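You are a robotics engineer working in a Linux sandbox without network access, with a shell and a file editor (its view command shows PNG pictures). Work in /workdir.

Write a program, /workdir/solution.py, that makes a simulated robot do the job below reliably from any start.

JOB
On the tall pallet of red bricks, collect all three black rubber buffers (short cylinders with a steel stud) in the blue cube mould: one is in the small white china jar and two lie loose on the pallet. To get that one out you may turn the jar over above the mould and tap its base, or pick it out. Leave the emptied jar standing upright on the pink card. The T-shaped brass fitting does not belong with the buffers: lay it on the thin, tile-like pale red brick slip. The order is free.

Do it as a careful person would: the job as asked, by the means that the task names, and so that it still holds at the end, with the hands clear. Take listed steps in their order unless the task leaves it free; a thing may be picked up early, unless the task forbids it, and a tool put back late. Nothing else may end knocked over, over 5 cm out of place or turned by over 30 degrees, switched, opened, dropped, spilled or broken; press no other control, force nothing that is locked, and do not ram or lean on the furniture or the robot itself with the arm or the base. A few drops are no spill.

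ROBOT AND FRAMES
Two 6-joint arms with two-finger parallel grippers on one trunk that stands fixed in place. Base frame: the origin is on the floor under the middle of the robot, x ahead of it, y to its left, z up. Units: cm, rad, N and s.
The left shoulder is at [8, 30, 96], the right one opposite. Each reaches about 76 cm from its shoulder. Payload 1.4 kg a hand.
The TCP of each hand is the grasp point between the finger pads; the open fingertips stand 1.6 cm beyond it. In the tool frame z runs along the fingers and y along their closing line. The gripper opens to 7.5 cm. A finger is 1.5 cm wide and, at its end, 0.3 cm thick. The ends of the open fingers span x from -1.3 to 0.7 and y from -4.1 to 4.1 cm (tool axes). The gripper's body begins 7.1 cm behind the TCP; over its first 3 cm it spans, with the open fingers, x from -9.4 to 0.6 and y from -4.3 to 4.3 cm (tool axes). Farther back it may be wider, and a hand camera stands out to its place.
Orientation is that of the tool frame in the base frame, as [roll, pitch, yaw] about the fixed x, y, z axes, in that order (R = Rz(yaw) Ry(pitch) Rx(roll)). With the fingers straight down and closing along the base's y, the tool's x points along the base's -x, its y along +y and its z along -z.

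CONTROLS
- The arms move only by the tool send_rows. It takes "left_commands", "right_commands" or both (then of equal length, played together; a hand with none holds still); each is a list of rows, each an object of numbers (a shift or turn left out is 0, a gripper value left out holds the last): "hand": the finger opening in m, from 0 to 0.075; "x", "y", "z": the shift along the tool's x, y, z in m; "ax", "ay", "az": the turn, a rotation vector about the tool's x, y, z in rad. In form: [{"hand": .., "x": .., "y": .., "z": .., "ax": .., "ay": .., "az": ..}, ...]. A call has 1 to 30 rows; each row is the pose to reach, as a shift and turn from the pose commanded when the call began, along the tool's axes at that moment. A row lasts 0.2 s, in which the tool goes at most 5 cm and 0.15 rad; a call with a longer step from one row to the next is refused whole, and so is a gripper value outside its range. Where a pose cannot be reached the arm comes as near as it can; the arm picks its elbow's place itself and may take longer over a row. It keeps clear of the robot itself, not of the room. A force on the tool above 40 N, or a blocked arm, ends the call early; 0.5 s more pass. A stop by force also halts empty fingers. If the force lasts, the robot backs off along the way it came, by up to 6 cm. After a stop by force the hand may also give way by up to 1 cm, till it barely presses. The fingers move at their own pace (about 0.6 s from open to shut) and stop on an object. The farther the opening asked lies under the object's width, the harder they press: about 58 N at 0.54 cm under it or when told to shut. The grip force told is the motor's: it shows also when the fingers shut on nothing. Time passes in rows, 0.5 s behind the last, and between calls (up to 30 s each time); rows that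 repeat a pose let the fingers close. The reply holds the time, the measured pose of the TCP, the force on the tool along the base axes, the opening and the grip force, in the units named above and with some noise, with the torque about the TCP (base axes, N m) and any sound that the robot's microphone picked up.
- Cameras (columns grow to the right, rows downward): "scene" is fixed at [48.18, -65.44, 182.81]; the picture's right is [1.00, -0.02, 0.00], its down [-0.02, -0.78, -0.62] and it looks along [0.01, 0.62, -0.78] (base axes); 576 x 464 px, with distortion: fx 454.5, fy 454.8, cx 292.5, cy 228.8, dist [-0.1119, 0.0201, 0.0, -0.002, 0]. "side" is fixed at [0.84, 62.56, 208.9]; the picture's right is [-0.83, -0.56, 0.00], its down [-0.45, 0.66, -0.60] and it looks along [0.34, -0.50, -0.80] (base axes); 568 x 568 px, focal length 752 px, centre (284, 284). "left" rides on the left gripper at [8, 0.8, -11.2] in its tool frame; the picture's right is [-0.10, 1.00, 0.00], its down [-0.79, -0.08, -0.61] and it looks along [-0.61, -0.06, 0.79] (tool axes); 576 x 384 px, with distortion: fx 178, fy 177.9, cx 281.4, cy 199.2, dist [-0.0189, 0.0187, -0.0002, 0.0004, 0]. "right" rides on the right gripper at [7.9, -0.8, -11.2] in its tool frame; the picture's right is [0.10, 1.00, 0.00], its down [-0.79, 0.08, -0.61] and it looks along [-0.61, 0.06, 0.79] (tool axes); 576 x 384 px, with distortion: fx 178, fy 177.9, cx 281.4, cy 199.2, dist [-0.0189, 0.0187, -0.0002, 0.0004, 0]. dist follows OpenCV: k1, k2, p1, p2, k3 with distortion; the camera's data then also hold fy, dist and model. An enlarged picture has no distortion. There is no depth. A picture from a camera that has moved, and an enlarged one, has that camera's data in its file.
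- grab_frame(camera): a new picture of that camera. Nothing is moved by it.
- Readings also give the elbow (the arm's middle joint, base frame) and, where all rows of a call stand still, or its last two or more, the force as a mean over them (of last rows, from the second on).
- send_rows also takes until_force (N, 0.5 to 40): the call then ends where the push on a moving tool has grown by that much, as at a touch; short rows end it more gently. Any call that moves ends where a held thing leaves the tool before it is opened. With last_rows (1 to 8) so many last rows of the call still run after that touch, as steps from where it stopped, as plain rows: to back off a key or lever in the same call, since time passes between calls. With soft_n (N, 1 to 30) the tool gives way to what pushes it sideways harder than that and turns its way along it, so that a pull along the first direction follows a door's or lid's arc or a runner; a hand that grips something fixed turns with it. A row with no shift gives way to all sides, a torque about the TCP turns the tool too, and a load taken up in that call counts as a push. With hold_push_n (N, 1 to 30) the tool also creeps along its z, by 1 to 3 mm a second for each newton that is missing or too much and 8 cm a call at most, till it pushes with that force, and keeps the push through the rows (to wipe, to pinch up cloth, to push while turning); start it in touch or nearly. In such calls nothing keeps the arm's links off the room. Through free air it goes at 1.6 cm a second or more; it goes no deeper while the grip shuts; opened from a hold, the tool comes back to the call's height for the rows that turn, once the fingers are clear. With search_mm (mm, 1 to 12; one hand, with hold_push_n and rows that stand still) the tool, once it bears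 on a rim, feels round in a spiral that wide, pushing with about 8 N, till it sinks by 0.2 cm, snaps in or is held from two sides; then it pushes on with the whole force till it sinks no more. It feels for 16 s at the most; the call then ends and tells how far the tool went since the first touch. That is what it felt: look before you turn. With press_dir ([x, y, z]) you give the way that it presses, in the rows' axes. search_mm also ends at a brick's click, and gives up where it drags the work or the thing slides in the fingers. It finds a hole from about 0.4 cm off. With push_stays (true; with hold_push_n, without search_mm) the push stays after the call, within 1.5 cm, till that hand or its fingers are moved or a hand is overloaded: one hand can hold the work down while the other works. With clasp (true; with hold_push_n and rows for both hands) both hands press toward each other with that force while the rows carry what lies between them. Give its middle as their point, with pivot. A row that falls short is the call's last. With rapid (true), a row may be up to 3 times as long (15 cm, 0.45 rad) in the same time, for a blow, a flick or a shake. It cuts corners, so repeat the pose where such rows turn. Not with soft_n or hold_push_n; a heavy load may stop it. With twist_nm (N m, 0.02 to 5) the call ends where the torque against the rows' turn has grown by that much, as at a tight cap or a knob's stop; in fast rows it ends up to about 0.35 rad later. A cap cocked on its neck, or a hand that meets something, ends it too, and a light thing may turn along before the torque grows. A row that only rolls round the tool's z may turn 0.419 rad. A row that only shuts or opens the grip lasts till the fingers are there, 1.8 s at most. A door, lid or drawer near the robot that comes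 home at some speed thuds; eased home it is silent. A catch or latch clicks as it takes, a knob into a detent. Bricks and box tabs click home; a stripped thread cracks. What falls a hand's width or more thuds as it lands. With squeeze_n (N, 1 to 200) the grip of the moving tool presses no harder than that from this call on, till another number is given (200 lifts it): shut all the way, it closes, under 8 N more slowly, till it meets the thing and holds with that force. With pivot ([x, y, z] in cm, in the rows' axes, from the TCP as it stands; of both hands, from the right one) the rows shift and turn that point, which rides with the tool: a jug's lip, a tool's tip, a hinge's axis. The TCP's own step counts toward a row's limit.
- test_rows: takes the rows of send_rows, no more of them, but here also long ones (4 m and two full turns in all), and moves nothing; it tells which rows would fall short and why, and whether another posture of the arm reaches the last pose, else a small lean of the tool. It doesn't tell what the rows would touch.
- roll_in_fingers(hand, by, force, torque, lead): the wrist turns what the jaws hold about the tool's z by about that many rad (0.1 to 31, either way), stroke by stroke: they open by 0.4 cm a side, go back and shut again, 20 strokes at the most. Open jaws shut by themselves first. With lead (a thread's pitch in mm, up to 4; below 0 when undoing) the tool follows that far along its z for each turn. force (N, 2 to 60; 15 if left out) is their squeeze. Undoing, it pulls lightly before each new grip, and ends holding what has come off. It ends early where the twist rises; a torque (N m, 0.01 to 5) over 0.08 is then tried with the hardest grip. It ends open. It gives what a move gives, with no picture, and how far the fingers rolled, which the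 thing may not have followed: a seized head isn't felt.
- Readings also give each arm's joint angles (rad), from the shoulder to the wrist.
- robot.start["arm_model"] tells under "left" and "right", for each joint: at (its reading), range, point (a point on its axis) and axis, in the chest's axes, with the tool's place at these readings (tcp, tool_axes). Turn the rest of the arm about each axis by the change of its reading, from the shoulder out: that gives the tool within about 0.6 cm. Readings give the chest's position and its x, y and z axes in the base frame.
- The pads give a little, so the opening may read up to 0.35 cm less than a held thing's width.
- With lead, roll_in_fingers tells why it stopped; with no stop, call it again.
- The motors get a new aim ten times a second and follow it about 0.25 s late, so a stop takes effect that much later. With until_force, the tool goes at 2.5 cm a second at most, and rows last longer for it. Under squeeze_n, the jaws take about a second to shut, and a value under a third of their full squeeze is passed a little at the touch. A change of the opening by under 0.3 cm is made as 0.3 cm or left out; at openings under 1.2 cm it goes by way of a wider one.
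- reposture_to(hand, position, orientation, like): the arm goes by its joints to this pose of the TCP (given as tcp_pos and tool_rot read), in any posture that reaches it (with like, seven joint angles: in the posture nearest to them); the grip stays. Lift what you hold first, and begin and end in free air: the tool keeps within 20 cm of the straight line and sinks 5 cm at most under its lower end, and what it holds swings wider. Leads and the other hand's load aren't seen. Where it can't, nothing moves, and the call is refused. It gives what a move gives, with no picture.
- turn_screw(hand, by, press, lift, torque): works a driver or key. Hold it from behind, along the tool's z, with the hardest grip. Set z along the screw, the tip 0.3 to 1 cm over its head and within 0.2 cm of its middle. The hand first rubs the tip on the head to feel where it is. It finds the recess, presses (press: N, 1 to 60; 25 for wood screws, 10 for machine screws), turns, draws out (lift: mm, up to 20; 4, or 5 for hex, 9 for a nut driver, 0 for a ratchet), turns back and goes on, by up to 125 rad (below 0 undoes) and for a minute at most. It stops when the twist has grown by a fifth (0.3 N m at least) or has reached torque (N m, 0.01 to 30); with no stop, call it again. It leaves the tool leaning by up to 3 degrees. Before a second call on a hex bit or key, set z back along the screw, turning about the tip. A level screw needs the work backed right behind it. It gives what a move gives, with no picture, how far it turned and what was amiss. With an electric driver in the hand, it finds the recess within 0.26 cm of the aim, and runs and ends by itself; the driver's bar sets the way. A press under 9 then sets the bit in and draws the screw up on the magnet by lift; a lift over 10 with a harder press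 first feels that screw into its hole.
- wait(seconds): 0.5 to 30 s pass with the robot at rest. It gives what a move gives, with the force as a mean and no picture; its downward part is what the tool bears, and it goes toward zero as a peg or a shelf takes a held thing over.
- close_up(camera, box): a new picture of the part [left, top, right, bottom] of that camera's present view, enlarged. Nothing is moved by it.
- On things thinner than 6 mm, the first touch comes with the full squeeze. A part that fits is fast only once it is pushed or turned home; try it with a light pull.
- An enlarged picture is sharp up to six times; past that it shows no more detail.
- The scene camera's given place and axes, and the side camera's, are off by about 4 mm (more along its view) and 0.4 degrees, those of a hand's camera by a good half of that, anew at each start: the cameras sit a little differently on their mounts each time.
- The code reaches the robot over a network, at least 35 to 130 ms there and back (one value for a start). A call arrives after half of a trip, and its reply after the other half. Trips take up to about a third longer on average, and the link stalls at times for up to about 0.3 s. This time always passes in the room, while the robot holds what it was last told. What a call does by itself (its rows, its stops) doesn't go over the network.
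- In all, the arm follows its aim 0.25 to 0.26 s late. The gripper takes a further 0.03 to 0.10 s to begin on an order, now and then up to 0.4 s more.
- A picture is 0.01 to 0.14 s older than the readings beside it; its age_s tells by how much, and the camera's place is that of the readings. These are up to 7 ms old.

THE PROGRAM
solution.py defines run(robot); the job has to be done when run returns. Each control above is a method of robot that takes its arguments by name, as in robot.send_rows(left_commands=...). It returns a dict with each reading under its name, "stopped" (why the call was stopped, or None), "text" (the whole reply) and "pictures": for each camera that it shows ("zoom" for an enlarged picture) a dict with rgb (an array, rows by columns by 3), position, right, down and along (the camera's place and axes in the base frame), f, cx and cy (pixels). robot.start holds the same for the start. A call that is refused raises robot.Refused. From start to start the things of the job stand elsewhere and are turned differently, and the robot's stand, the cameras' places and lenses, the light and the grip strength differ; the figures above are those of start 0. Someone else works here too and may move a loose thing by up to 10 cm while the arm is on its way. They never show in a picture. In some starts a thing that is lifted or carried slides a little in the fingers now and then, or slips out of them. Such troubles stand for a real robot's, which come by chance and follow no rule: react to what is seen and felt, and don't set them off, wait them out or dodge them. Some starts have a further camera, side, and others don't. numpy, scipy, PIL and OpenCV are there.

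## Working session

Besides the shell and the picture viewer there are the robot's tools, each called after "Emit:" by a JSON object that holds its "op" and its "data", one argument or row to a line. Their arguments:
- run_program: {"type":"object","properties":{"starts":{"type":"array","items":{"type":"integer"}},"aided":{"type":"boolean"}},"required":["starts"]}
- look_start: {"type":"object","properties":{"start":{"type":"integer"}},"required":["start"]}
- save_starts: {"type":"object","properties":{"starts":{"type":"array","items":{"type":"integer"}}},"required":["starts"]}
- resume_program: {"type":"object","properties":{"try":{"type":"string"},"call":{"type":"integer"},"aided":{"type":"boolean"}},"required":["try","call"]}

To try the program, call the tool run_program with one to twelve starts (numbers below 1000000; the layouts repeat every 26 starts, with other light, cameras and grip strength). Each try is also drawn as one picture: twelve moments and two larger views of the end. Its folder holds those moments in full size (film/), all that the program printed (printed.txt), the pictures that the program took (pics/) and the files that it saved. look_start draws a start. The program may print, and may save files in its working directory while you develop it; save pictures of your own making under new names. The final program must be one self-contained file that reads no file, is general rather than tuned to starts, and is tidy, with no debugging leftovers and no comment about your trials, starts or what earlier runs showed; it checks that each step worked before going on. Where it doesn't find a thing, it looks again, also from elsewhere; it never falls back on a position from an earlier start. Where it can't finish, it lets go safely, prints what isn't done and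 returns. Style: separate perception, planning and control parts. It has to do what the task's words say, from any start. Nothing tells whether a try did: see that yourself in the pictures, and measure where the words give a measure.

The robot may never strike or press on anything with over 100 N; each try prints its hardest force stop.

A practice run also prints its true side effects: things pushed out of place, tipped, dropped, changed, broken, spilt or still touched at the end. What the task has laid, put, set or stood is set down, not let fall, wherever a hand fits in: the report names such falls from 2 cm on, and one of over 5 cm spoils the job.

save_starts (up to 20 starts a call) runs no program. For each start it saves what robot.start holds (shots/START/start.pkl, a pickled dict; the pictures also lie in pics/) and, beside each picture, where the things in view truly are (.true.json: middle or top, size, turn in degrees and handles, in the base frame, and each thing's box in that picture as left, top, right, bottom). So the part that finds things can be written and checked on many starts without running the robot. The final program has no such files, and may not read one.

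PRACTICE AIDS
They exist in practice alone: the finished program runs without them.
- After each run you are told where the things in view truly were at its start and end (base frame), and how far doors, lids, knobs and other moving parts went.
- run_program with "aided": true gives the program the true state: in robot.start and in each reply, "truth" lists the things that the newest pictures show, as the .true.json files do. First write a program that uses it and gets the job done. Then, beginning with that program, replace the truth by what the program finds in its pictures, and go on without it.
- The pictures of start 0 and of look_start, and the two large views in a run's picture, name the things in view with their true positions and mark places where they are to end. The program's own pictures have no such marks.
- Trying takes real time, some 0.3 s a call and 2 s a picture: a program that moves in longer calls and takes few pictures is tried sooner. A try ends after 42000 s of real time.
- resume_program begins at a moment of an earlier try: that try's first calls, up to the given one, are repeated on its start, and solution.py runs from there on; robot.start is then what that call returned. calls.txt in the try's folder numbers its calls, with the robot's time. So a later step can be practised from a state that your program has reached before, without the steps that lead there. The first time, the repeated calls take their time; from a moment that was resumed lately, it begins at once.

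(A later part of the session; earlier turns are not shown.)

Emit:
{"op": "run_program", "data": {
  "starts": [146,136,141,135],
  "aided": true
}}

```text
start 146: the program ran to its end; ended at 738 s after 212 calls; force stops 0; side effects: none; picture: runs/023_start146/film.png
truly, at the start (base frame, cm): rubber buffer middle [45.7, -31.4, 97.7], turned 83.0 degrees; empty cube mould middle [46.9, -13.1, 99.9], turned 165.0 degrees; rubber buffer middle [46.2, -1.5, 96.9], turned -161.0 degrees; rubber buffer middle [66.5, 6.2, 96.9], turned 5.0 degrees; sugar bowl middle [45.7, -31.4, 97.7], turned 83.0 degrees; index card middle [43.0, -52.1, 94.6], turned 78.0 degrees; brass tee middle [54.7, -0.8, 95.5], turned -93.0 degrees; brick slip middle [66.6, -25.3, 106.6], turned 145.0 degrees; facing brick middle [63.0, -49.1, 100.0], turned 173.0 degrees; facing brick middle [63.7, -42.6, 100.1], turned 173.0 degrees; facing brick middle [62.6, -55.7, 100.1], turned 173.0 degrees; facing brick middle [64.1, -42.1, 108.5], turned 175.0 degrees; facing brick middle [61.5, -62.2, 100.1], turned 173.0 degrees; facing brick middle [64.8, -36.0, 100.1], turned 173.0 degrees; facing brick middle [61.0, -68.9, 100.1], turned 173.0 degrees; facing brick middle [65.3, -29.5, 100.1], turned 173.0 degrees
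truly, at the end (base frame, cm): rubber buffer middle [45.7, -31.4, 97.7], turned 83.0 degrees; empty cube mould middle [46.9, -13.1, 99.9], turned 165.0 degrees; rubber buffer middle [46.2, -1.5, 96.9], turned -161.0 degrees; rubber buffer middle [66.5, 6.2, 96.9], turned 5.0 degrees; sugar bowl middle [45.7, -31.4, 97.7], turned 83.0 degrees; index card middle [43.0, -52.1, 94.6], turned 78.0 degrees; brass tee middle [54.7, -0.8, 95.5], turned -93.0 degrees; brick slip middle [66.6, -25.3, 106.6], turned 145.0 degrees; facing brick middle [64.1, -42.1, 108.5], turned 175.0 degrees; facing brick middle [64.8, -36.0, 100.1], turned 173.0 degrees; facing brick middle [63.7, -42.6, 100.1], turned 173.0 degrees; facing brick middle [65.3, -29.5, 100.1], turned 173.0 degrees; facing brick middle [63.0, -49.1, 100.0], turned 173.0 degrees; facing brick middle [66.4, -22.9, 100.1], turned 173.0 degrees; facing brick middle [62.6, -55.7, 100.1], turned 173.0 degrees; facing brick middle [66.8, -16.4, 100.0], turned 173.0 degrees
pick: it is not where it was
transfer: the tee is not in its place
pick: it is not where it was
transfer: the tee is not in its place
pick: it is not where it was
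transfer: the tee is not in its place
pick: it is not where it was
transfer: the tee is not in its place
pick: it is not where it was
transfer: the tee is not in its place
pick: it is not where it was
transfer: the tee is not in its place
pick: it is not where it was
transfer: the tee is not in its place
pick: it is not where it was
transfer: the tee is not in its place
pick: it is not where it was
transfer: the tee is not in its place
pick: it is not where it was
transfer: the tee is not in its place
pick: it is not where it was
transfer: the tee is not in its place
pick: it is not where it was
transfer: the tee is not in its place
Not done: tee not found

start 136: the program ran to its end; ended at 214 s after 75 calls; force stops 0; side effects: none; picture: runs/023_start136/film.png
truly, at the start (base frame, cm): rubber buffer middle [54.2, -9.6, 97.7], turned 93.0 degrees; empty cube mould middle [52.8, 5.3, 99.9], turned 93.0 degrees; rubber buffer middle [50.0, 25.8, 96.9], turned -66.0 degrees; rubber buffer middle [58.6, 31.1, 96.9], turned 104.0 degrees; sugar bowl middle [54.2, -9.6, 97.7], turned 93.0 degrees; index card middle [54.4, -28.2, 94.6], turned 61.0 degrees; brass tee middle [54.9, 18.2, 95.5], turned -124.0 degrees; brick slip middle [73.7, 0.1, 106.6], turned 155.0 degrees
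truly, at the end (base frame, cm): rubber buffer middle [54.2, -9.6, 97.7], turned 93.0 degrees; empty cube mould middle [52.7, 5.6, 99.9], turned 94.0 degrees; rubber buffer middle [50.0, 25.8, 96.9], turned -66.0 degrees; rubber buffer middle [58.6, 31.1, 96.9], turned 104.0 degrees; sugar bowl middle [54.2, -9.6, 97.7], turned 93.0 degrees; index card middle [54.4, -28.2, 94.6], turned 61.0 degrees; brass tee middle [68.7, 1.9, 108.5], turned -94.0 degrees; brick slip middle [73.7, 0.1, 106.6], turned 155.0 degrees
place: it slipped out of the fingers
transfer: the tee is not in its place
pick: it has been moved
transfer: the tee is not in its place
Done.

start 141: the program ran to its end; ended at 135 s after 52 calls; force stops 0; side effects: none; picture: runs/023_start141/film.png
truly, at the start (base frame, cm): rubber buffer middle [50.3, -12.9, 97.7], turned 95.0 degrees; empty cube mould middle [47.6, -0.1, 99.9], turned 9.0 degrees; rubber buffer middle [45.3, 25.7, 96.9], turned 173.0 degrees; rubber buffer middle [53.4, 25.1, 96.9], turned -130.0 degrees; sugar bowl middle [50.3, -12.9, 97.7], turned 95.0 degrees; index card middle [51.1, -28.7, 94.6], turned -70.0 degrees; brass tee middle [44.6, 15.5, 95.5], turned 113.0 degrees; brick slip middle [69.5, -2.6, 106.6], turned 157.0 degrees; facing brick middle [67.6, 12.8, 100.0], turned -175.0 degrees; facing brick middle [70.9, -26.6, 100.0], turned -175.0 degrees; facing brick middle [70.3, -20.2, 100.1], turned -175.0 degrees; facing brick middle [71.9, -33.2, 100.1], turned -175.0 degrees; facing brick middle [67.9, 6.2, 100.0], turned -175.0 degrees; facing brick middle [72.1, -39.8, 100.1], turned -175.0 degrees; facing brick middle [69.9, -13.5, 100.1], turned -175.0 degrees
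truly, at the end (base frame, cm): rubber buffer middle [50.3, -12.9, 97.7], turned 95.0 degrees; empty cube mould middle [47.6, -0.1, 99.9], turned 9.0 degrees; rubber buffer middle [45.3, 25.7, 96.9], turned 173.0 degrees; rubber buffer middle [53.4, 25.1, 96.9], turned -130.0 degrees; sugar bowl middle [50.3, -12.9, 97.7], turned 95.0 degrees; index card middle [51.1, -28.7, 94.6], turned -70.0 degrees; brass tee middle [64.0, -2.5, 108.5], turned 116.0 degrees; brick slip middle [69.5, -2.6, 106.6], turned 157.0 degrees; facing brick middle [70.5, -19.6, 108.5], turned -173.0 degrees; facing brick middle [70.9, -26.6, 100.0], turned -175.0 degrees; facing brick middle [71.9, -33.2, 100.1], turned -175.0 degrees; facing brick middle [70.3, -20.2, 100.1], turned -175.0 degrees; facing brick middle [72.1, -39.8, 100.1], turned -175.0 degrees; facing brick middle [69.9, -13.5, 100.1], turned -175.0 degrees
place: it slipped out of the fingers
transfer: the tee is not in its place
Not done: tee not found

start 135: the program ran to its end; ended at 203 s after 75 calls; force stops 0; side effects: none; picture: runs/023_start135/film.png
truly, at the start (base frame, cm): rubber buffer middle [51.5, -5.4, 97.7], turned 94.0 degrees; empty cube mould middle [50.1, 9.6, 99.9], turned 94.0 degrees; rubber buffer middle [44.8, 26.2, 96.9], turned 179.0 degrees; rubber buffer middle [53.8, 26.7, 96.9], turned 177.0 degrees; sugar bowl middle [51.5, -5.4, 97.7], turned 94.0 degrees; index card middle [51.3, -23.2, 94.6], turned -37.0 degrees; brass tee middle [49.9, 20.1, 95.5], turned -113.0 degrees; brick slip middle [70.9, 4.4, 106.6], turned 155.0 degrees; facing brick middle [69.5, 19.9, 100.0], turned -176.0 degrees; facing brick middle [72.5, -32.8, 100.1], turned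 -177.0 degrees; facing brick middle [72.4, -26.3, 100.1], turned -177.0 degrees; facing brick middle [71.7, -19.7, 100.0], turned -176.0 degrees; facing brick middle [69.6, 13.2, 100.0], turned -176.0 degrees
truly, at the end (base frame, cm): rubber buffer middle [51.5, -5.4, 97.7], turned 94.0 degrees; empty cube mould middle [50.2, 9.3, 99.9], turned 94.0 degrees; rubber buffer middle [44.8, 26.2, 96.9], turned 179.0 degrees; rubber buffer middle [53.8, 26.7, 96.9], turned 177.0 degrees; sugar bowl middle [51.5, -5.4, 97.7], turned 94.0 degrees; index card middle [51.3, -23.2, 94.6], turned -37.0 degrees; brass tee middle [67.2, 6.2, 108.5], turned -100.0 degrees; brick slip middle [70.9, 4.4, 106.6], turned 155.0 degrees; facing brick middle [69.5, 19.9, 100.0], turned -176.0 degrees; facing brick middle [72.5, -32.8, 100.1], turned -177.0 degrees
place: it slipped out of the fingers
transfer: the tee is not in its place
pick: it has been moved
transfer: the tee is not in its place
Done.
```

```bash
cd /workdir; grep "^#\|choose\|SETB" runs/023_start146/trace.txt | cut -c1-200 | sed -n '5,18p'; echo; grep "^#\|choose\|SETB\|lack\|LOST" runs/023_start141/trace.txt | cut -c1-200 | sed -n '10,40p'; echo; grep "^#\|choose\|SETB" runs/023_start136/trace.txt | cut -c1-200 | sed -n '14,32p'
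```

```text
#5 look r tcp [ 41.  -22.  115.9] err [ 0.1 -0.2 -0.3 -0.3  2.3  2.6] mou:1.0/0.88 jar:0.8/0.83 buf:0.4/0.87 thi:1.0/0.81 buf:0.7/0.80 buf:0.5/0.87 sli:0.8/0.87 
#6 survey r tcp [ 41.  -22.  115.9] err [ 0.1 -0.2 -0.3 -0.3  2.3  2.6] mou:1.0/0.88 jar:0.8/0.83 buf:0.4/0.87 thi:1.0/0.81 buf:0.7/0.80 buf:0.5/0.87 sli:0.8/0.87 
choose tee [54.03 -0.21 94.5 ] right 0 cost 1.2 [ 1.92 49.4   0.  ]
#7 look r tcp [ 53.7  -0.1 105. ] err [ 0.2 -0.3 -0.9 -0.6  3.9  2.6] *tee:1.0/0.99 buf:1.0/0.68 buf:0.1/1.00 sli:0.3/0.78 [53.99 -0.25 94.5 ]
#8 look r tcp [53.7 -0.2 98.7] err [ 0.4 -0.4 -1.1 -1.3  3.5  2.8] *tee:0.4/0.96 buf:0.7/0.95 buf:1.0/0.96 [53.67 -0.27 94.5 ]
#9 look r tcp [53.2 -0.3 96.6] err [ 0.3 -0.4 -0.8 -2.2  2.5  2.7] buf:1.0/0.93 [53.67 -0.27 94.5 ]
SETBACK pick it is not where it was
SETBACK transfer the tee is not in its place
#10 overview None None mou:1.0/0.94 jar:0.8/0.94 buf:0.3/0.88 thi:1.0/0.83 car:1.0/1.00 buf:1.0/0.97 buf:1.0/0.93 sli:1.0/0.92 tee:1.0/0.98 
#11 look l tcp [ 38.2  13.5 116. ] err [-1.   1.  -0.6 -0.1  3.9  2.5] mou:1.0/0.93 jar:0.7/0.77 thi:0.5/0.78 car:0.8/0.98 buf:1.0/0.87 buf:1.0/0.91 sli:0.3/0.73 tee:1.0/0.87 
#12 survey l tcp [ 38.2  13.5 116. ] err [-1.   1.  -0.6 -0.1  3.9  2.5] mou:1.0/0.93 jar:0.7/0.77 thi:0.5/0.78 car:0.8/0.98 buf:1.0/0.87 buf:1.0/0.91 sli:0.3/0.73 tee:1.0/0.87 
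#13 look r tcp [ 40.8 -21.5 116.1] err [ 0.1 -0.3 -0.4 -0.4  2.3  2.5] mou:1.0/0.88 jar:0.8/0.83 buf:0.4/0.89 thi:1.0/0.73 buf:0.7/0.84 buf:0.5/0.90 sli:0.9/0.84 
#14 survey r tcp [ 40.8 -21.5 116.1] err [ 0.1 -0.3 -0.4 -0.4  2.3  2.5] mou:1.0/0.88 jar:0.8/0.83 buf:0.4/0.89 thi:1.0/0.73 buf:0.7/0.84 buf:0.5/0.90 sli:0.9/0.84 
choose tee [53.86 -0.12 94.5 ] right 2 cost 3.4 [-17.19  50.05   0.02]

#8 look r tcp [44.5 15.1 99.3] err [-0.8 -2.7 -2.7 -0.3  7.9  0.1] mou:0.2/0.67 *tee:1.0/0.99 buf:1.0/0.90 buf:0.7/0.90 [45.46 15.49 94.5 ]
#9 look r tcp [44.8 15.2 96.6] err [-0.9 -2.8 -2.6  0.2  7.4  0.4] mou:0.1/0.67 *tee:1.0/0.99 buf:0.8/0.98 buf:0.4/1.00 [45.49 15.48 94.5 ]
#10 look r tcp [ 64.2  -3.1 113.6] err [ 0.5 -1.9 -3.8  1.6  7.3  1.1] *sli:1.0/0.87 [ 69.79  -3.06 105.7 ]
LOST tee [ 64.28  -3.04 114.07] 0.0
SETBACK place it slipped out of the fingers
SETBACK transfer the tee is not in its place
#11 overview None None mou:1.0/0.72 jar:1.0/0.97 buf:0.7/0.73 sli:1.0/0.94 car:1.0/1.00 buf:1.0/0.93 buf:0.8/0.90 thi:1.0/0.80 
#12 look l tcp [ 39.4  16.7 115.6] err [ 0.3 -0.5  0.6  1.1 -0.7 -0.7] mou:1.0/0.93 jar:0.4/0.85 sli:0.8/0.86 car:0.8/1.00 buf:0.9/0.97 buf:1.0/0.92 thi:0.4/0.58 
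#13 survey l tcp [ 39.4  16.7 115.6] err [ 0.3 -0.5  0.6  1.1 -0.7 -0.7] mou:1.0/0.93 jar:0.4/0.85 sli:0.8/0.86 car:0.8/1.00 buf:0.9/0.97 buf:1.0/0.92 thi:0.4/0.58 
#14 look r tcp [ 39.4 -17.3 117.9] err [ 0.  -2.1 -1.9  1.6  6.9  0.3] mou:1.0/0.79 jar:1.0/0.92 buf:0.3/0.93 sli:0.9/0.94 car:0.9/0.98 buf:1.0/0.93 buf:1.0/0.89 thi:0.7/0.73 
#15 survey r tcp [ 39.4 -17.3 117.9] err [ 0.  -2.1 -1.9  1.6  6.9  0.3] mou:1.0/0.79 jar:1.0/0.92 buf:0.3/0.93 sli:0.9/0.94 car:0.9/0.98 buf:1.0/0.93 buf:1.0/0.89 thi:0.7/0.73 
#16 overview None None mou:1.0/0.81 jar:0.7/0.91 buf:0.4/0.97 sli:1.0/0.92 car:0.9/1.00 buf:1.0/0.94 buf:1.0/0.93 thi:1.0/0.85 
#17 look l tcp [ 39.6  32.9 119.7] err [-0.1 -0.2  0.5  0.9 -1.2 -0.6] mou:0.4/0.96 sli:1.0/0.85 buf:1.0/0.98 buf:1.0/0.94 thi:0.7/0.84 
#18 survey l tcp [ 39.6  32.9 119.7] err [-0.1 -0.2  0.5  0.9 -1.2 -0.6] mou:0.4/0.96 sli:1.0/0.85 buf:1.0/0.98 buf:1.0/0.94 thi:0.7/0.84 
#19 look r tcp [ 41.2 -31.7 119.6] err [ 1.  -1.2 -2.1  2.   7.1  0.6] mou:0.4/0.94 jar:1.0/0.92 buf:0.3/0.85 sli:0.9/0.88 car:1.0/1.00 thi:0.8/0.72 
#20 survey r tcp [ 41.2 -31.7 119.6] err [ 1.  -1.2 -2.1  2.   7.1  0.6] mou:0.4/0.94 jar:1.0/0.92 buf:0.3/0.85 sli:0.9/0.88 car:1.0/1.00 thi:0.8/0.72 
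#21 look l tcp [ 30.4   5.2 120.2] err [ 0.5 -0.8  0.7  1.5 -0.6 -0.6] mou:1.0/0.95 jar:0.6/0.87 sli:1.0/0.92 car:1.0/1.00 thi:0.6/0.73 
#22 survey l tcp [ 30.4   5.2 120.2] err [ 0.5 -0.8  0.7  1.5 -0.6 -0.6] mou:1.0/0.95 jar:0.6/0.87 sli:1.0/0.92 car:1.0/1.00 thi:0.6/0.73 
#23 look r tcp [ 29.6  -8.2 119.9] err [-0.9 -2.2 -2.   1.   7.1 -0.1] mou:1.0/0.87 jar:1.0/0.83 buf:0.3/0.84 sli:1.0/0.92 buf:1.0/0.92 buf:1.0/0.92 thi:0.9/0.88 
#24 survey r tcp [ 29.6  -8.2 119.9] err [-0.9 -2.2 -2.   1.   7.1 -0.1] mou:1.0/0.87 jar:1.0/0.83 buf:0.3/0.84 sli:1.0/0.92 buf:1.0/0.92 buf:1.0/0.92 thi:0.9/0.88 
lacking ['tee']

#11 overview None None mou:1.0/0.90 jar:0.9/0.87 buf:0.4/0.95 sli:1.0/0.99 thi:1.0/0.86 car:1.0/1.00 buf:1.0/0.91 buf:1.0/0.85 
#12 look l tcp [ 40.4  19.7 116.3] err [ 0.1 -0.4  0.2  0.9  0.2  0.6] mou:1.0/0.94 jar:0.7/0.88 sli:0.7/0.91 thi:0.4/0.61 car:0.9/1.00 buf:1.0/0.97 buf:1.0/0.92 
#13 survey l tcp [ 40.4  19.7 116.3] err [ 0.1 -0.4  0.2  0.9  0.2  0.6] mou:1.0/0.94 jar:0.7/0.88 sli:0.7/0.91 thi:0.4/0.61 car:0.9/1.00 buf:1.0/0.97 buf:1.0/0.92 tee:1.0/0.75 
#14 look r tcp [ 39.5 -16.4 115.9] err [-0.2 -1.  -0.6  0.8  2.3  3.5] mou:0.9/0.88 jar:1.0/0.88 buf:0.2/0.85 sli:0.8/0.84 thi:0.5/0.62 car:1.0/1.00 buf:1.0/0.95 buf:0.9/0.93 tee:1.0/0.71 
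#15 survey r tcp [ 39.5 -16.4 115.9] err [-0.2 -1.  -0.6  0.8  2.3  3.5] mou:0.9/0.88 jar:1.0/0.88 buf:0.2/0.85 sli:0.8/0.84 thi:0.5/0.62 car:1.0/1.00 buf:1.0/0.95 buf:0.9/0.93 tee:1.0/0.71 
choose tee [ 69.96   2.52 107.5 ] right 12 cost 8.6 [ 9.27 75.36  0.35]
#16 look r tcp [ 59.9  -3.5 117.2] err [ 0.  -0.9 -0.9 -1.8  1.7  2.8] sli:0.9/0.94 *tee:1.0/0.95 [ 68.15   1.85 107.5 ]
SETBACK pick it has been moved
SETBACK transfer the tee is not in its place
choose tee [ 68.15   1.85 107.5 ] left 2 cost 4.7 [ 8.48 78.15  0.75]
#17 look l tcp [ 59.5   5.8 117.2] err [-0.  -0.4  0.1  0.8  0.7  0.6] sli:0.7/0.89 thi:0.5/0.67 *tee:1.0/0.92 [ 68.09   1.92 107.5 ]
#18 look l tcp [ 65.    2.9 112. ] err [ 0.  -0.6 -0.1  0.8  0.3  0.8] sli:0.6/0.98 thi:0.3/0.96 *tee:0.6/0.88 [ 68.15   1.91 107.5 ]
#19 look l tcp [ 68.    2.1 108.7] err [ 0.1 -0.5 -0.3  0.5  0.2  0.5] sli:0.0/1.00 thi:0.0/1.00 *tee:0.3/0.89 [ 68.2    1.76 107.5 ]
#20 look l tcp [ 66.7   2.5 113.6] err [ 0.2 -0.5 -0.2  0.5  0.4  0.4] *sli:0.7/0.98 thi:0.4/0.94 [ 73.98  -0.35 105.7 ]
#21 look l tcp [ 67.    2.1 110.6] err [ 0.3 -0.6 -0.1  0.8  0.4  0.4] *sli:0.4/1.00 thi:0.1/1.00 [ 73.97  -0.3  105.7 ]
#22 look l tcp [ 64.3   3.6 115.6] err [ 0.3 -0.5 -0.1  0.9  0.6  0.6] sli:0.8/0.74 thi:0.4/0.79 *tee:1.0/0.94 [ 68.53   1.47 107.5 ]
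#23 overview None None mou:1.0/0.93 jar:0.9/0.93 buf:0.4/0.92 sli:1.0/0.99 thi:1.0/0.83 car:1.0/1.00 buf:1.0/0.93 buf:1.0/0.85 tee:1.0/0.70 
#24 look l tcp [ 40.3  20.  116.2] err [ 0.1 -0.4  0.3  0.8  0.3  0.7] mou:1.0/0.94 jar:0.7/0.85 sli:0.7/0.92 thi:0.4/0.61 car:0.9/0.98 buf:1.0/0.97 buf:1.0/0.92 tee:1.0/0.74 
#25 survey l tcp [ 40.3  20.  116.2] err [ 0.1 -0.4  0.3  0.8  0.3  0.7] mou:1.0/0.94 jar:0.7/0.85 sli:0.7/0.92 thi:0.4/0.61 car:0.9/0.98 buf:1.0/0.97 buf:1.0/0.92 tee:1.0/0.74 
```

```bash
cd /workdir && ls && cat mk.sh mkfinal.sh && cat src/70_job.py
```

```text
dev
mk.sh
mkfinal.sh
pics
runs
shots
solution.py
src
start0
v
#!/bin/bash
cd /workdir; cat src/*.py dev/debug.py > solution.py; python -m pyflakes solution.py 2>/dev/null | head
#!/bin/bash
cd /workdir; cat src/*.py | grep -v "^ *\(say\|trace\)(" > solution.py; python -m pyflakes solution.py 2>/dev/null | head; python -c "import ast;ast.parse(open('solution.py').read())"; awk 'length>120{print "long",NR}' solution.py; wc -l solution.py
# =============================================================================
# The job
# =============================================================================

NEAR, LAST_LOOK = 3.0, 2.0      # heights of the looks close above a grip and a release
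MAX_STEPS, MAX_TRIES, MAX_SEARCHES = 40, 6, 12
# Places of a hand for a survey: turn off the line to the mould, reach, height, tilt in degrees.
VIEWPOINTS = [(0.0, 36, 116, 38), (0.45, 34, 120, 42), (-0.4, 34, 120, 42)]


class Setback(Exception):
    """A step did not turn out as planned."""


def require(condition, complaint):
    if not condition:
        raise Setback(complaint)


def close_to(tool, other, shift, angle):
    change = difference(tool, other)
    return np.linalg.norm(change[:3]) < shift and np.linalg.norm(change[3:]) < angle


@dataclass
class Load:
    """A thing between the fingers."""
    thing: Thing
    grip: Grip
    held: np.ndarray        # its pose in the tool frame
    origin: Way             # by which it was taken

    @property
    def points(self):
        return apply(self.held, self.thing.shape.skin)


class Job:
    def __init__(self, robot):
        self.robot = robot
        self.arms = [Arm(robot, side) for side in ('left', 'right')]
        self.world = World()

    def planner(self, arm):
        return Planner(arm.kinematics, arm.as_read, self.world)

    # ---- getting about ------------------------------------------------------

    def follow(self, arm, tools, pace=GENTLE, opening=None):
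        """Move through poses and check that the load has come along."""
        played = arm.follow(tools, pace, opening)
        if arm.load and not played:
            arm.pause()
        if arm.load and not arm.load.grip.is_on(arm.opening):
            load, arm.load = arm.load, None
            self.world.note_fall(load.thing, (arm.tool @ load.held)[:3, 3])
            say('LOST', load.thing.shape.name, arm.tool[:3, 3], arm.opening)
            raise Setback('it slipped out of the fingers')
        require(played or close_to(arm.tool, tools[-1], 2.5, 0.2), 'the arm was stopped on its way')

    def move(self, arm, tools, pace=GENTLE, opening=None):
        """Through free air, urging the arm on where friction or its load keeps it short."""
        self.follow(arm, tools, pace, opening)
        for attempt in range(3):
            if not close_to(arm.tool, tools[-1], 1.0, 0.1):
                if attempt == 1:
                    arm.reckon_afresh()
                self.follow(arm, tools[-1:])
        require(close_to(arm.tool, tools[-1], 2.5, 0.2), 'the arm did not get there')

    def descend(self, arm, way, start, end):
        """Down a way, which counts as blocked if the hand stays further off than friction explains."""
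        arm.way = way
        self.follow(arm, way.between(start, end))
        require(close_to(arm.tool, way.at(end), 2.8, 0.12), 'something is in the way')

    def rise(self, arm, height):
        """Up again by the way that the hand came down."""
        if arm.way:
            self.move(arm, arm.way.up_from(arm.tool, height))
            arm.way = None

    def travel(self, arm, tool, opening=None):
        """Go to a pose on a path that is clear of the things."""
        path = self.planner(arm).plan_path(arm.tool, tool, opening or arm.opening, arm.load and arm.load.points)
        self.move(arm, path, BRISK, opening)

    def unfold(self, arm):
        """Raise the hand straight up, clear of the pallet's edge."""
        x, y, z = arm.reading[:3, 3] - arm.kinematics.base * [1, 1, 0]
        bearing, reach = np.arctan2(y, x), np.hypot(x, y)
        self.move(arm, [arm.station(bearing, reach, max(z, 100), 12),
                        arm.station(bearing, min(reach, 28), 116, 42)], BRISK)

    def park(self, arm):
        rest = arm.station(np.sign(arm.kinematics.base[1]) * 10 * DEG, 26, 116, 42)
        if not close_to(arm.tool, rest, 6.0, 0.5):
            self.travel(arm, rest)

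    def give_way_to(self, arm):
        for other in self.arms:
            if other is not arm:
                self.park(other)

    # ---- looking ------------------------------------------------------------

    def look(self, arm, focus=None):
        """Bring the world, the hand's true pose and that of its load up to date."""
        sight, spread = arm.sight(focus)
        if arm.load:
            shown = held_pose(sight, arm.load.thing.shape, arm.load.held)
            say('held', None if shown is None else difference(shown, arm.load.held) / [1, 1, 1, DEG, DEG, DEG], arm.opening)
            arm.load.held = arm.load.held if shown is None else shown
            sight.views = [view.behind(apply(arm.reading, arm.load.points)) for view in sight.views]
        self.world.observe(sight, spread, focus)
        arm.adopt(sight)
        for thing in self.world.things:
            thing.sure |= thing.seen > MIN_SEEN and thing.support > MIN_SUPPORT
        trace('look', self, arm, sight, focus)
        return sight

    def look_for(self, arm, thing):
        """Look at a thing, and again from further back if it does not show well; whether it shows."""
        self.look(arm, thing)
        if not self.world.shows(thing) or thing.support < MIN_SUPPORT:
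            back = -4.5 * about(2, heading_of(arm.tool))[:, 0]
            self.travel(arm, shifted(arm.tool, back + UP * 1.5))
            self.look(arm, thing)
        return self.world.shows(thing)

    def overview(self, camera):
        """Look at the whole pallet through a fixed camera."""
        gains = white_balance(self.robot.start['pictures'][camera]['rgb'])
        views = photograph(self.robot, camera, gains, [piece for arm in self.arms for piece in arm.pieces()])
        sight = Sight(views, views[0].camera)
        self.world.observe(sight, FIXED_CAMERA_SPREAD)
        self.take_in(sight)
        trace('overview', self, None, sight, None)

    def survey(self, arm, viewpoint, anywhere):
        """Look at the pallet from a hand."""
        swerve, reach, height, tilt = viewpoint
        self.give_way_to(arm)
        bearing = 0.6 * arm.kinematics.bearing(self.world.centre) + swerve * np.sign(arm.kinematics.base[1])
        self.travel(arm, arm.station(bearing, reach, height, tilt), FULL_OPENING)
        sight = self.look(arm)
        self.world.prune(sight, self.world.things)
        self.take_in(sight, anywhere)
        trace('survey', self, arm, sight, None)

    def take_in(self, sight, anywhere=False):
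        self.world.discover(sight)
        self.world.map_stack(sight)
        self.world.discover(sight, anywhere)

    def take_stock(self, anywhere):
        """Look from the usual places, and from further ones while something is lacking."""
        self.give_way_to(None)
        self.overview('scene')
        for viewpoint in VIEWPOINTS:
            for arm in self.arms:
                self.survey(arm, viewpoint, anywhere)
            if self.world.lacking() and viewpoint is VIEWPOINTS[0] and 'side' in self.robot.start['pictures']:
                self.give_way_to(None)
                self.overview('side')
            self.world.presume(JAR)
            if not self.missing():
                break
            self.world.fallen.update(self.missing())
        self.world.presume(MOULD)
        say('lacking', [s.name for s in self.world.lacking()])

    # ---- handling -----------------------------------------------------------

    def choose(self, thing):
        """The arm, grip and grasp with which a thing is moved most easily."""
        def plans(options):
            return sorted(((arm, grip, *self.planner(arm).plan_transfer(thing, grip, near))
                           for arm, grip, near, *_ in options), key=lambda plan: plan[3])

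        arm, grip, choice, cost = plans(plans(itertools.product(self.arms, GRIPS[thing.shape], [None]))[:3])[0]
        say('choose', _name(thing.shape), thing.place, arm.side, GRIPS[thing.shape].index(grip), 'cost %.1f' % cost, choice[:3] / DEG)
        require(bearable(cost, thing), f'no hand gets at the {thing.shape.name}')
        return arm, grip, choice

    def pick(self, arm, thing, grip, choice):
        """Take the thing and lift it, looking again and again on the way down."""
        planner, form = self.planner(arm), thing.shape

        def way():
            return planner.grasps(thing, grip, choice[None, :3]).select(0)

        def confirm():
            planned = way().key
            self.look(arm, thing)
            if not self.world.shows(thing):
                self.world.forget(thing)
                raise Setback('it is not where it was')
            require(thing.shape is form and close_to(way().key, planned, 2.0, 0.25), 'it has been moved')

        self.travel(arm, way().at(HOVER), grip.opening)
        confirm()
        choice, cost = planner.plan_transfer(thing, grip, choice)
        say('refined %.1f %.1f' % (cost, planner.grasp_costs(thing, grip, choice[None, :3])[0]), choice[:3] / DEG)
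        require(bearable(cost, thing), 'there is no room for the hand')
        for start, end in ((HOVER, NEAR), (NEAR, 0)):
            self.descend(arm, way(), start, end)
            confirm()
        say('at grip, off', arm.tool[:3, 3] - way().key[:3, 3])
        for within in (0.35, 0.5):
            if not close_to(arm.tool, way().key, within, 0.1):
                self.follow(arm, [way().key])
                say('corrected, off', arm.tool[:3, 3] - way().key[:3, 3])
        require(close_to(arm.tool, way().key, 1.0, 0.15), 'the fingers did not get to it')
        arm.set_fingers(0.0, squeeze_n=grip.squeeze)
        say('gripped', arm.opening)
        if not grip.is_on(arm.opening):
            arm.set_fingers(grip.opening)
            if thing.tries > 1:
                self.world.forget(thing)
            raise Setback('the fingers missed it')
        origin = way()
        held = inverse(arm.tool) @ thing.pose
        held[1, 3] = (inverse(origin.key) @ thing.pose)[1, 3]
        arm.load = Load(thing, grip, held, origin)
        self.world.things.remove(thing)
        self.rise(arm, SITES[thing.kind].raised)

    def place(self, arm):
        """Bring the load to its site and set it down there."""
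        planner, load = self.planner(arm), arm.load
        thing, site = load.thing, SITES[load.thing.kind]
        target = self.world.one(site.shape)

        def way():
            return planner.releases(thing.shape, load.held, load.grip, choice[None]).select(0)

        def plan(near):
            found, cost = planner.plan_release(thing, load.held, load.grip, near)
            say('release cost %.1f' % cost, found / [1, 1, DEG, DEG, DEG, 1, 1, DEG])
            require(cost < 2.2 * CLASH, 'there is no room to set it down')
            return found

        choice = plan(None)
        for _ in range(4):
            above = way().at(site.lowered)
            self.travel(arm, above)
            require(self.look_for(arm, target), 'its site does not show')
            choice = plan(choice)
            if close_to(above, way().at(site.lowered), 2.0, 0.2):
                break
        else:
            raise Setback('its site does not stay put')
        self.descend(arm, way(), site.lowered, LAST_LOOK)
        self.look(arm, target)
        require(close_to(way().key, arm.way.key, 2.0, 0.3), 'its site has been moved')
        arm.way = way()
        self.follow(arm, way().between(LAST_LOOK, -0.15))
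        say('at release, off', arm.tool[:3, 3] - way().key[:3, 3], arm.opening)
        require(np.linalg.norm((arm.tool - way().key)[:2, 3]) < 2.0 or site.shape is MOULD, 'it is off its site')
        if 0.3 < arm.tool[2, 3] - way().key[2, 3] < 0.9:      # any higher, it rests on something
            self.follow(arm, [way().at(-0.15)])
            say('corrected, off', arm.tool[:3, 3] - way().key[:3, 3])
        if thing.shape.usual is TEE:
            thing.shape, load.held = TEE, load.held @ thing.shape.rest
        self.let_go(arm, target.place[2] + site.floor, max(site.lowered, 7.0))

    def put_back(self, arm):
        """Set the load down again where it was taken."""
        load = arm.load
        height = SITES[load.thing.kind].raised
        self.travel(arm, load.origin.at(height))
        self.look(arm)
        arm.way = load.origin
        self.follow(arm, load.origin.between(height, 0))
        self.let_go(arm, load.thing.place[2], HOVER)

    def let_go(self, arm, level, height):
        """Open the fingers, draw them up clear and see where the thing has come to rest."""
        load, arm.load = arm.load, None
        at, thing = arm.tool @ load.held, load.thing
        middle = at[:3, 3] + at[:3, 2] * thing.shape.height / 2
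        thing.pose, thing.spread = flat_pose(*middle[:2], level, yaw_of(at)), 0.6
        self.world.things.append(thing)
        self.world.dropped.discard(thing.kind)
        arm.set_fingers(load.grip.opening)
        if arm.opening < load.grip.opening - 0.3:       # they bear on something that must not come along
            arm.set_fingers(max(arm.opening - 0.35, 0.0))
        self.rise(arm, height)
        self.world.prune(self.look(arm, thing), [thing])

    def attempt(self, step, *arguments):
        """Whether a step went through."""
        try:
            step(*arguments)
            return True
        except Setback as setback:
            print(f'{step.__name__}: {setback}')
            say('SETBACK', step.__name__, setback)
            return False

    def transfer(self, thing):
        """Move a thing to its site. Whatever goes wrong, the hand ends empty and above the things."""
        arm, grip, choice = self.choose(thing)
        self.give_way_to(arm)
        self.attempt(self.pick, arm, thing, grip, choice)
        for step in (self.place, self.place, self.place, self.put_back, self.put_back):
            if arm.load:
                site = SITES[thing.kind]
                self.attempt(self.rise, arm, max(site.raised, site.lowered))
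            if arm.load:
                self.attempt(step, arm)
        if arm.load:
            self.let_go(arm, thing.place[2], HOVER)
        self.rise(arm, HOVER + 3)
        require(thing in self.world.things and self.is_done(thing), f'the {thing.shape.name} is not in its place')

    # ---- the whole ----------------------------------------------------------

    def is_done(self, thing):
        """Whether a thing is on its site. The jar and the tee do not count if they have fallen there."""
        site = SITES[thing.kind]
        target = self.world.one(site.shape)
        return (target is not None and site.bears(target, thing) and not self.world.contents(thing)
                and thing.kind not in self.world.dropped - {BUFFER})

    def missing(self):
        return [shape for shape in self.world.lacking() if shape is not THICK_BRICK]

    def undone(self):
        return [t for t in self.world.things if t.kind in SITES and not self.is_done(t)]

    def next_thing(self):
        """First the buffer in the jar, then the jar, then the loose things from the front; hard ones last."""
        ready = [t for t in self.undone() if t.tries < MAX_TRIES and not self.world.contents(t)
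                 and self.world.one(SITES[t.kind].shape)]
        return min(ready, default=None, key=lambda t: (
            t.tries // 2, self.world.vessel_of(t) is None, t.kind is not JAR, t.kind is TEE, t.place[0]))

    def work(self):
        """Move one thing after another.

        Take stock at the start, when something goes missing, after every second failure, and at the end.
        """
        searches, checked, in_doubt, given_up = 0, False, True, []
        for _ in range(MAX_STEPS):
            thing = self.next_thing()
            if searches < MAX_SEARCHES and (in_doubt or self.missing() != given_up or not (thing or checked)):
                self.attempt(self.take_stock, searches > 0)
                searches, checked, in_doubt, given_up = searches + 1, True, False, self.missing()
            elif thing:
                checked = False
                if not self.attempt(self.transfer, thing):
                    thing.tries += 1
                    in_doubt = thing.tries % 2 == 0
            else:
                break

    def run(self):
        try:
            self.overview('scene')
            for arm in self.arms:
                self.unfold(arm)
                arm.calibrate_camera()
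            self.work()
            self.give_way_to(None)
        except (Setback, self.robot.Refused) as trouble:
            print(f'Stopped: {trouble}')
        left = [f'{shape.name} not found' for shape in self.missing()]
        left += [f'{thing.shape.name} not in its place' for thing in self.undone()]
        print('Not done: ' + ', '.join(left) if left else 'Done.')


def run(robot):
    Job(robot).run()
```

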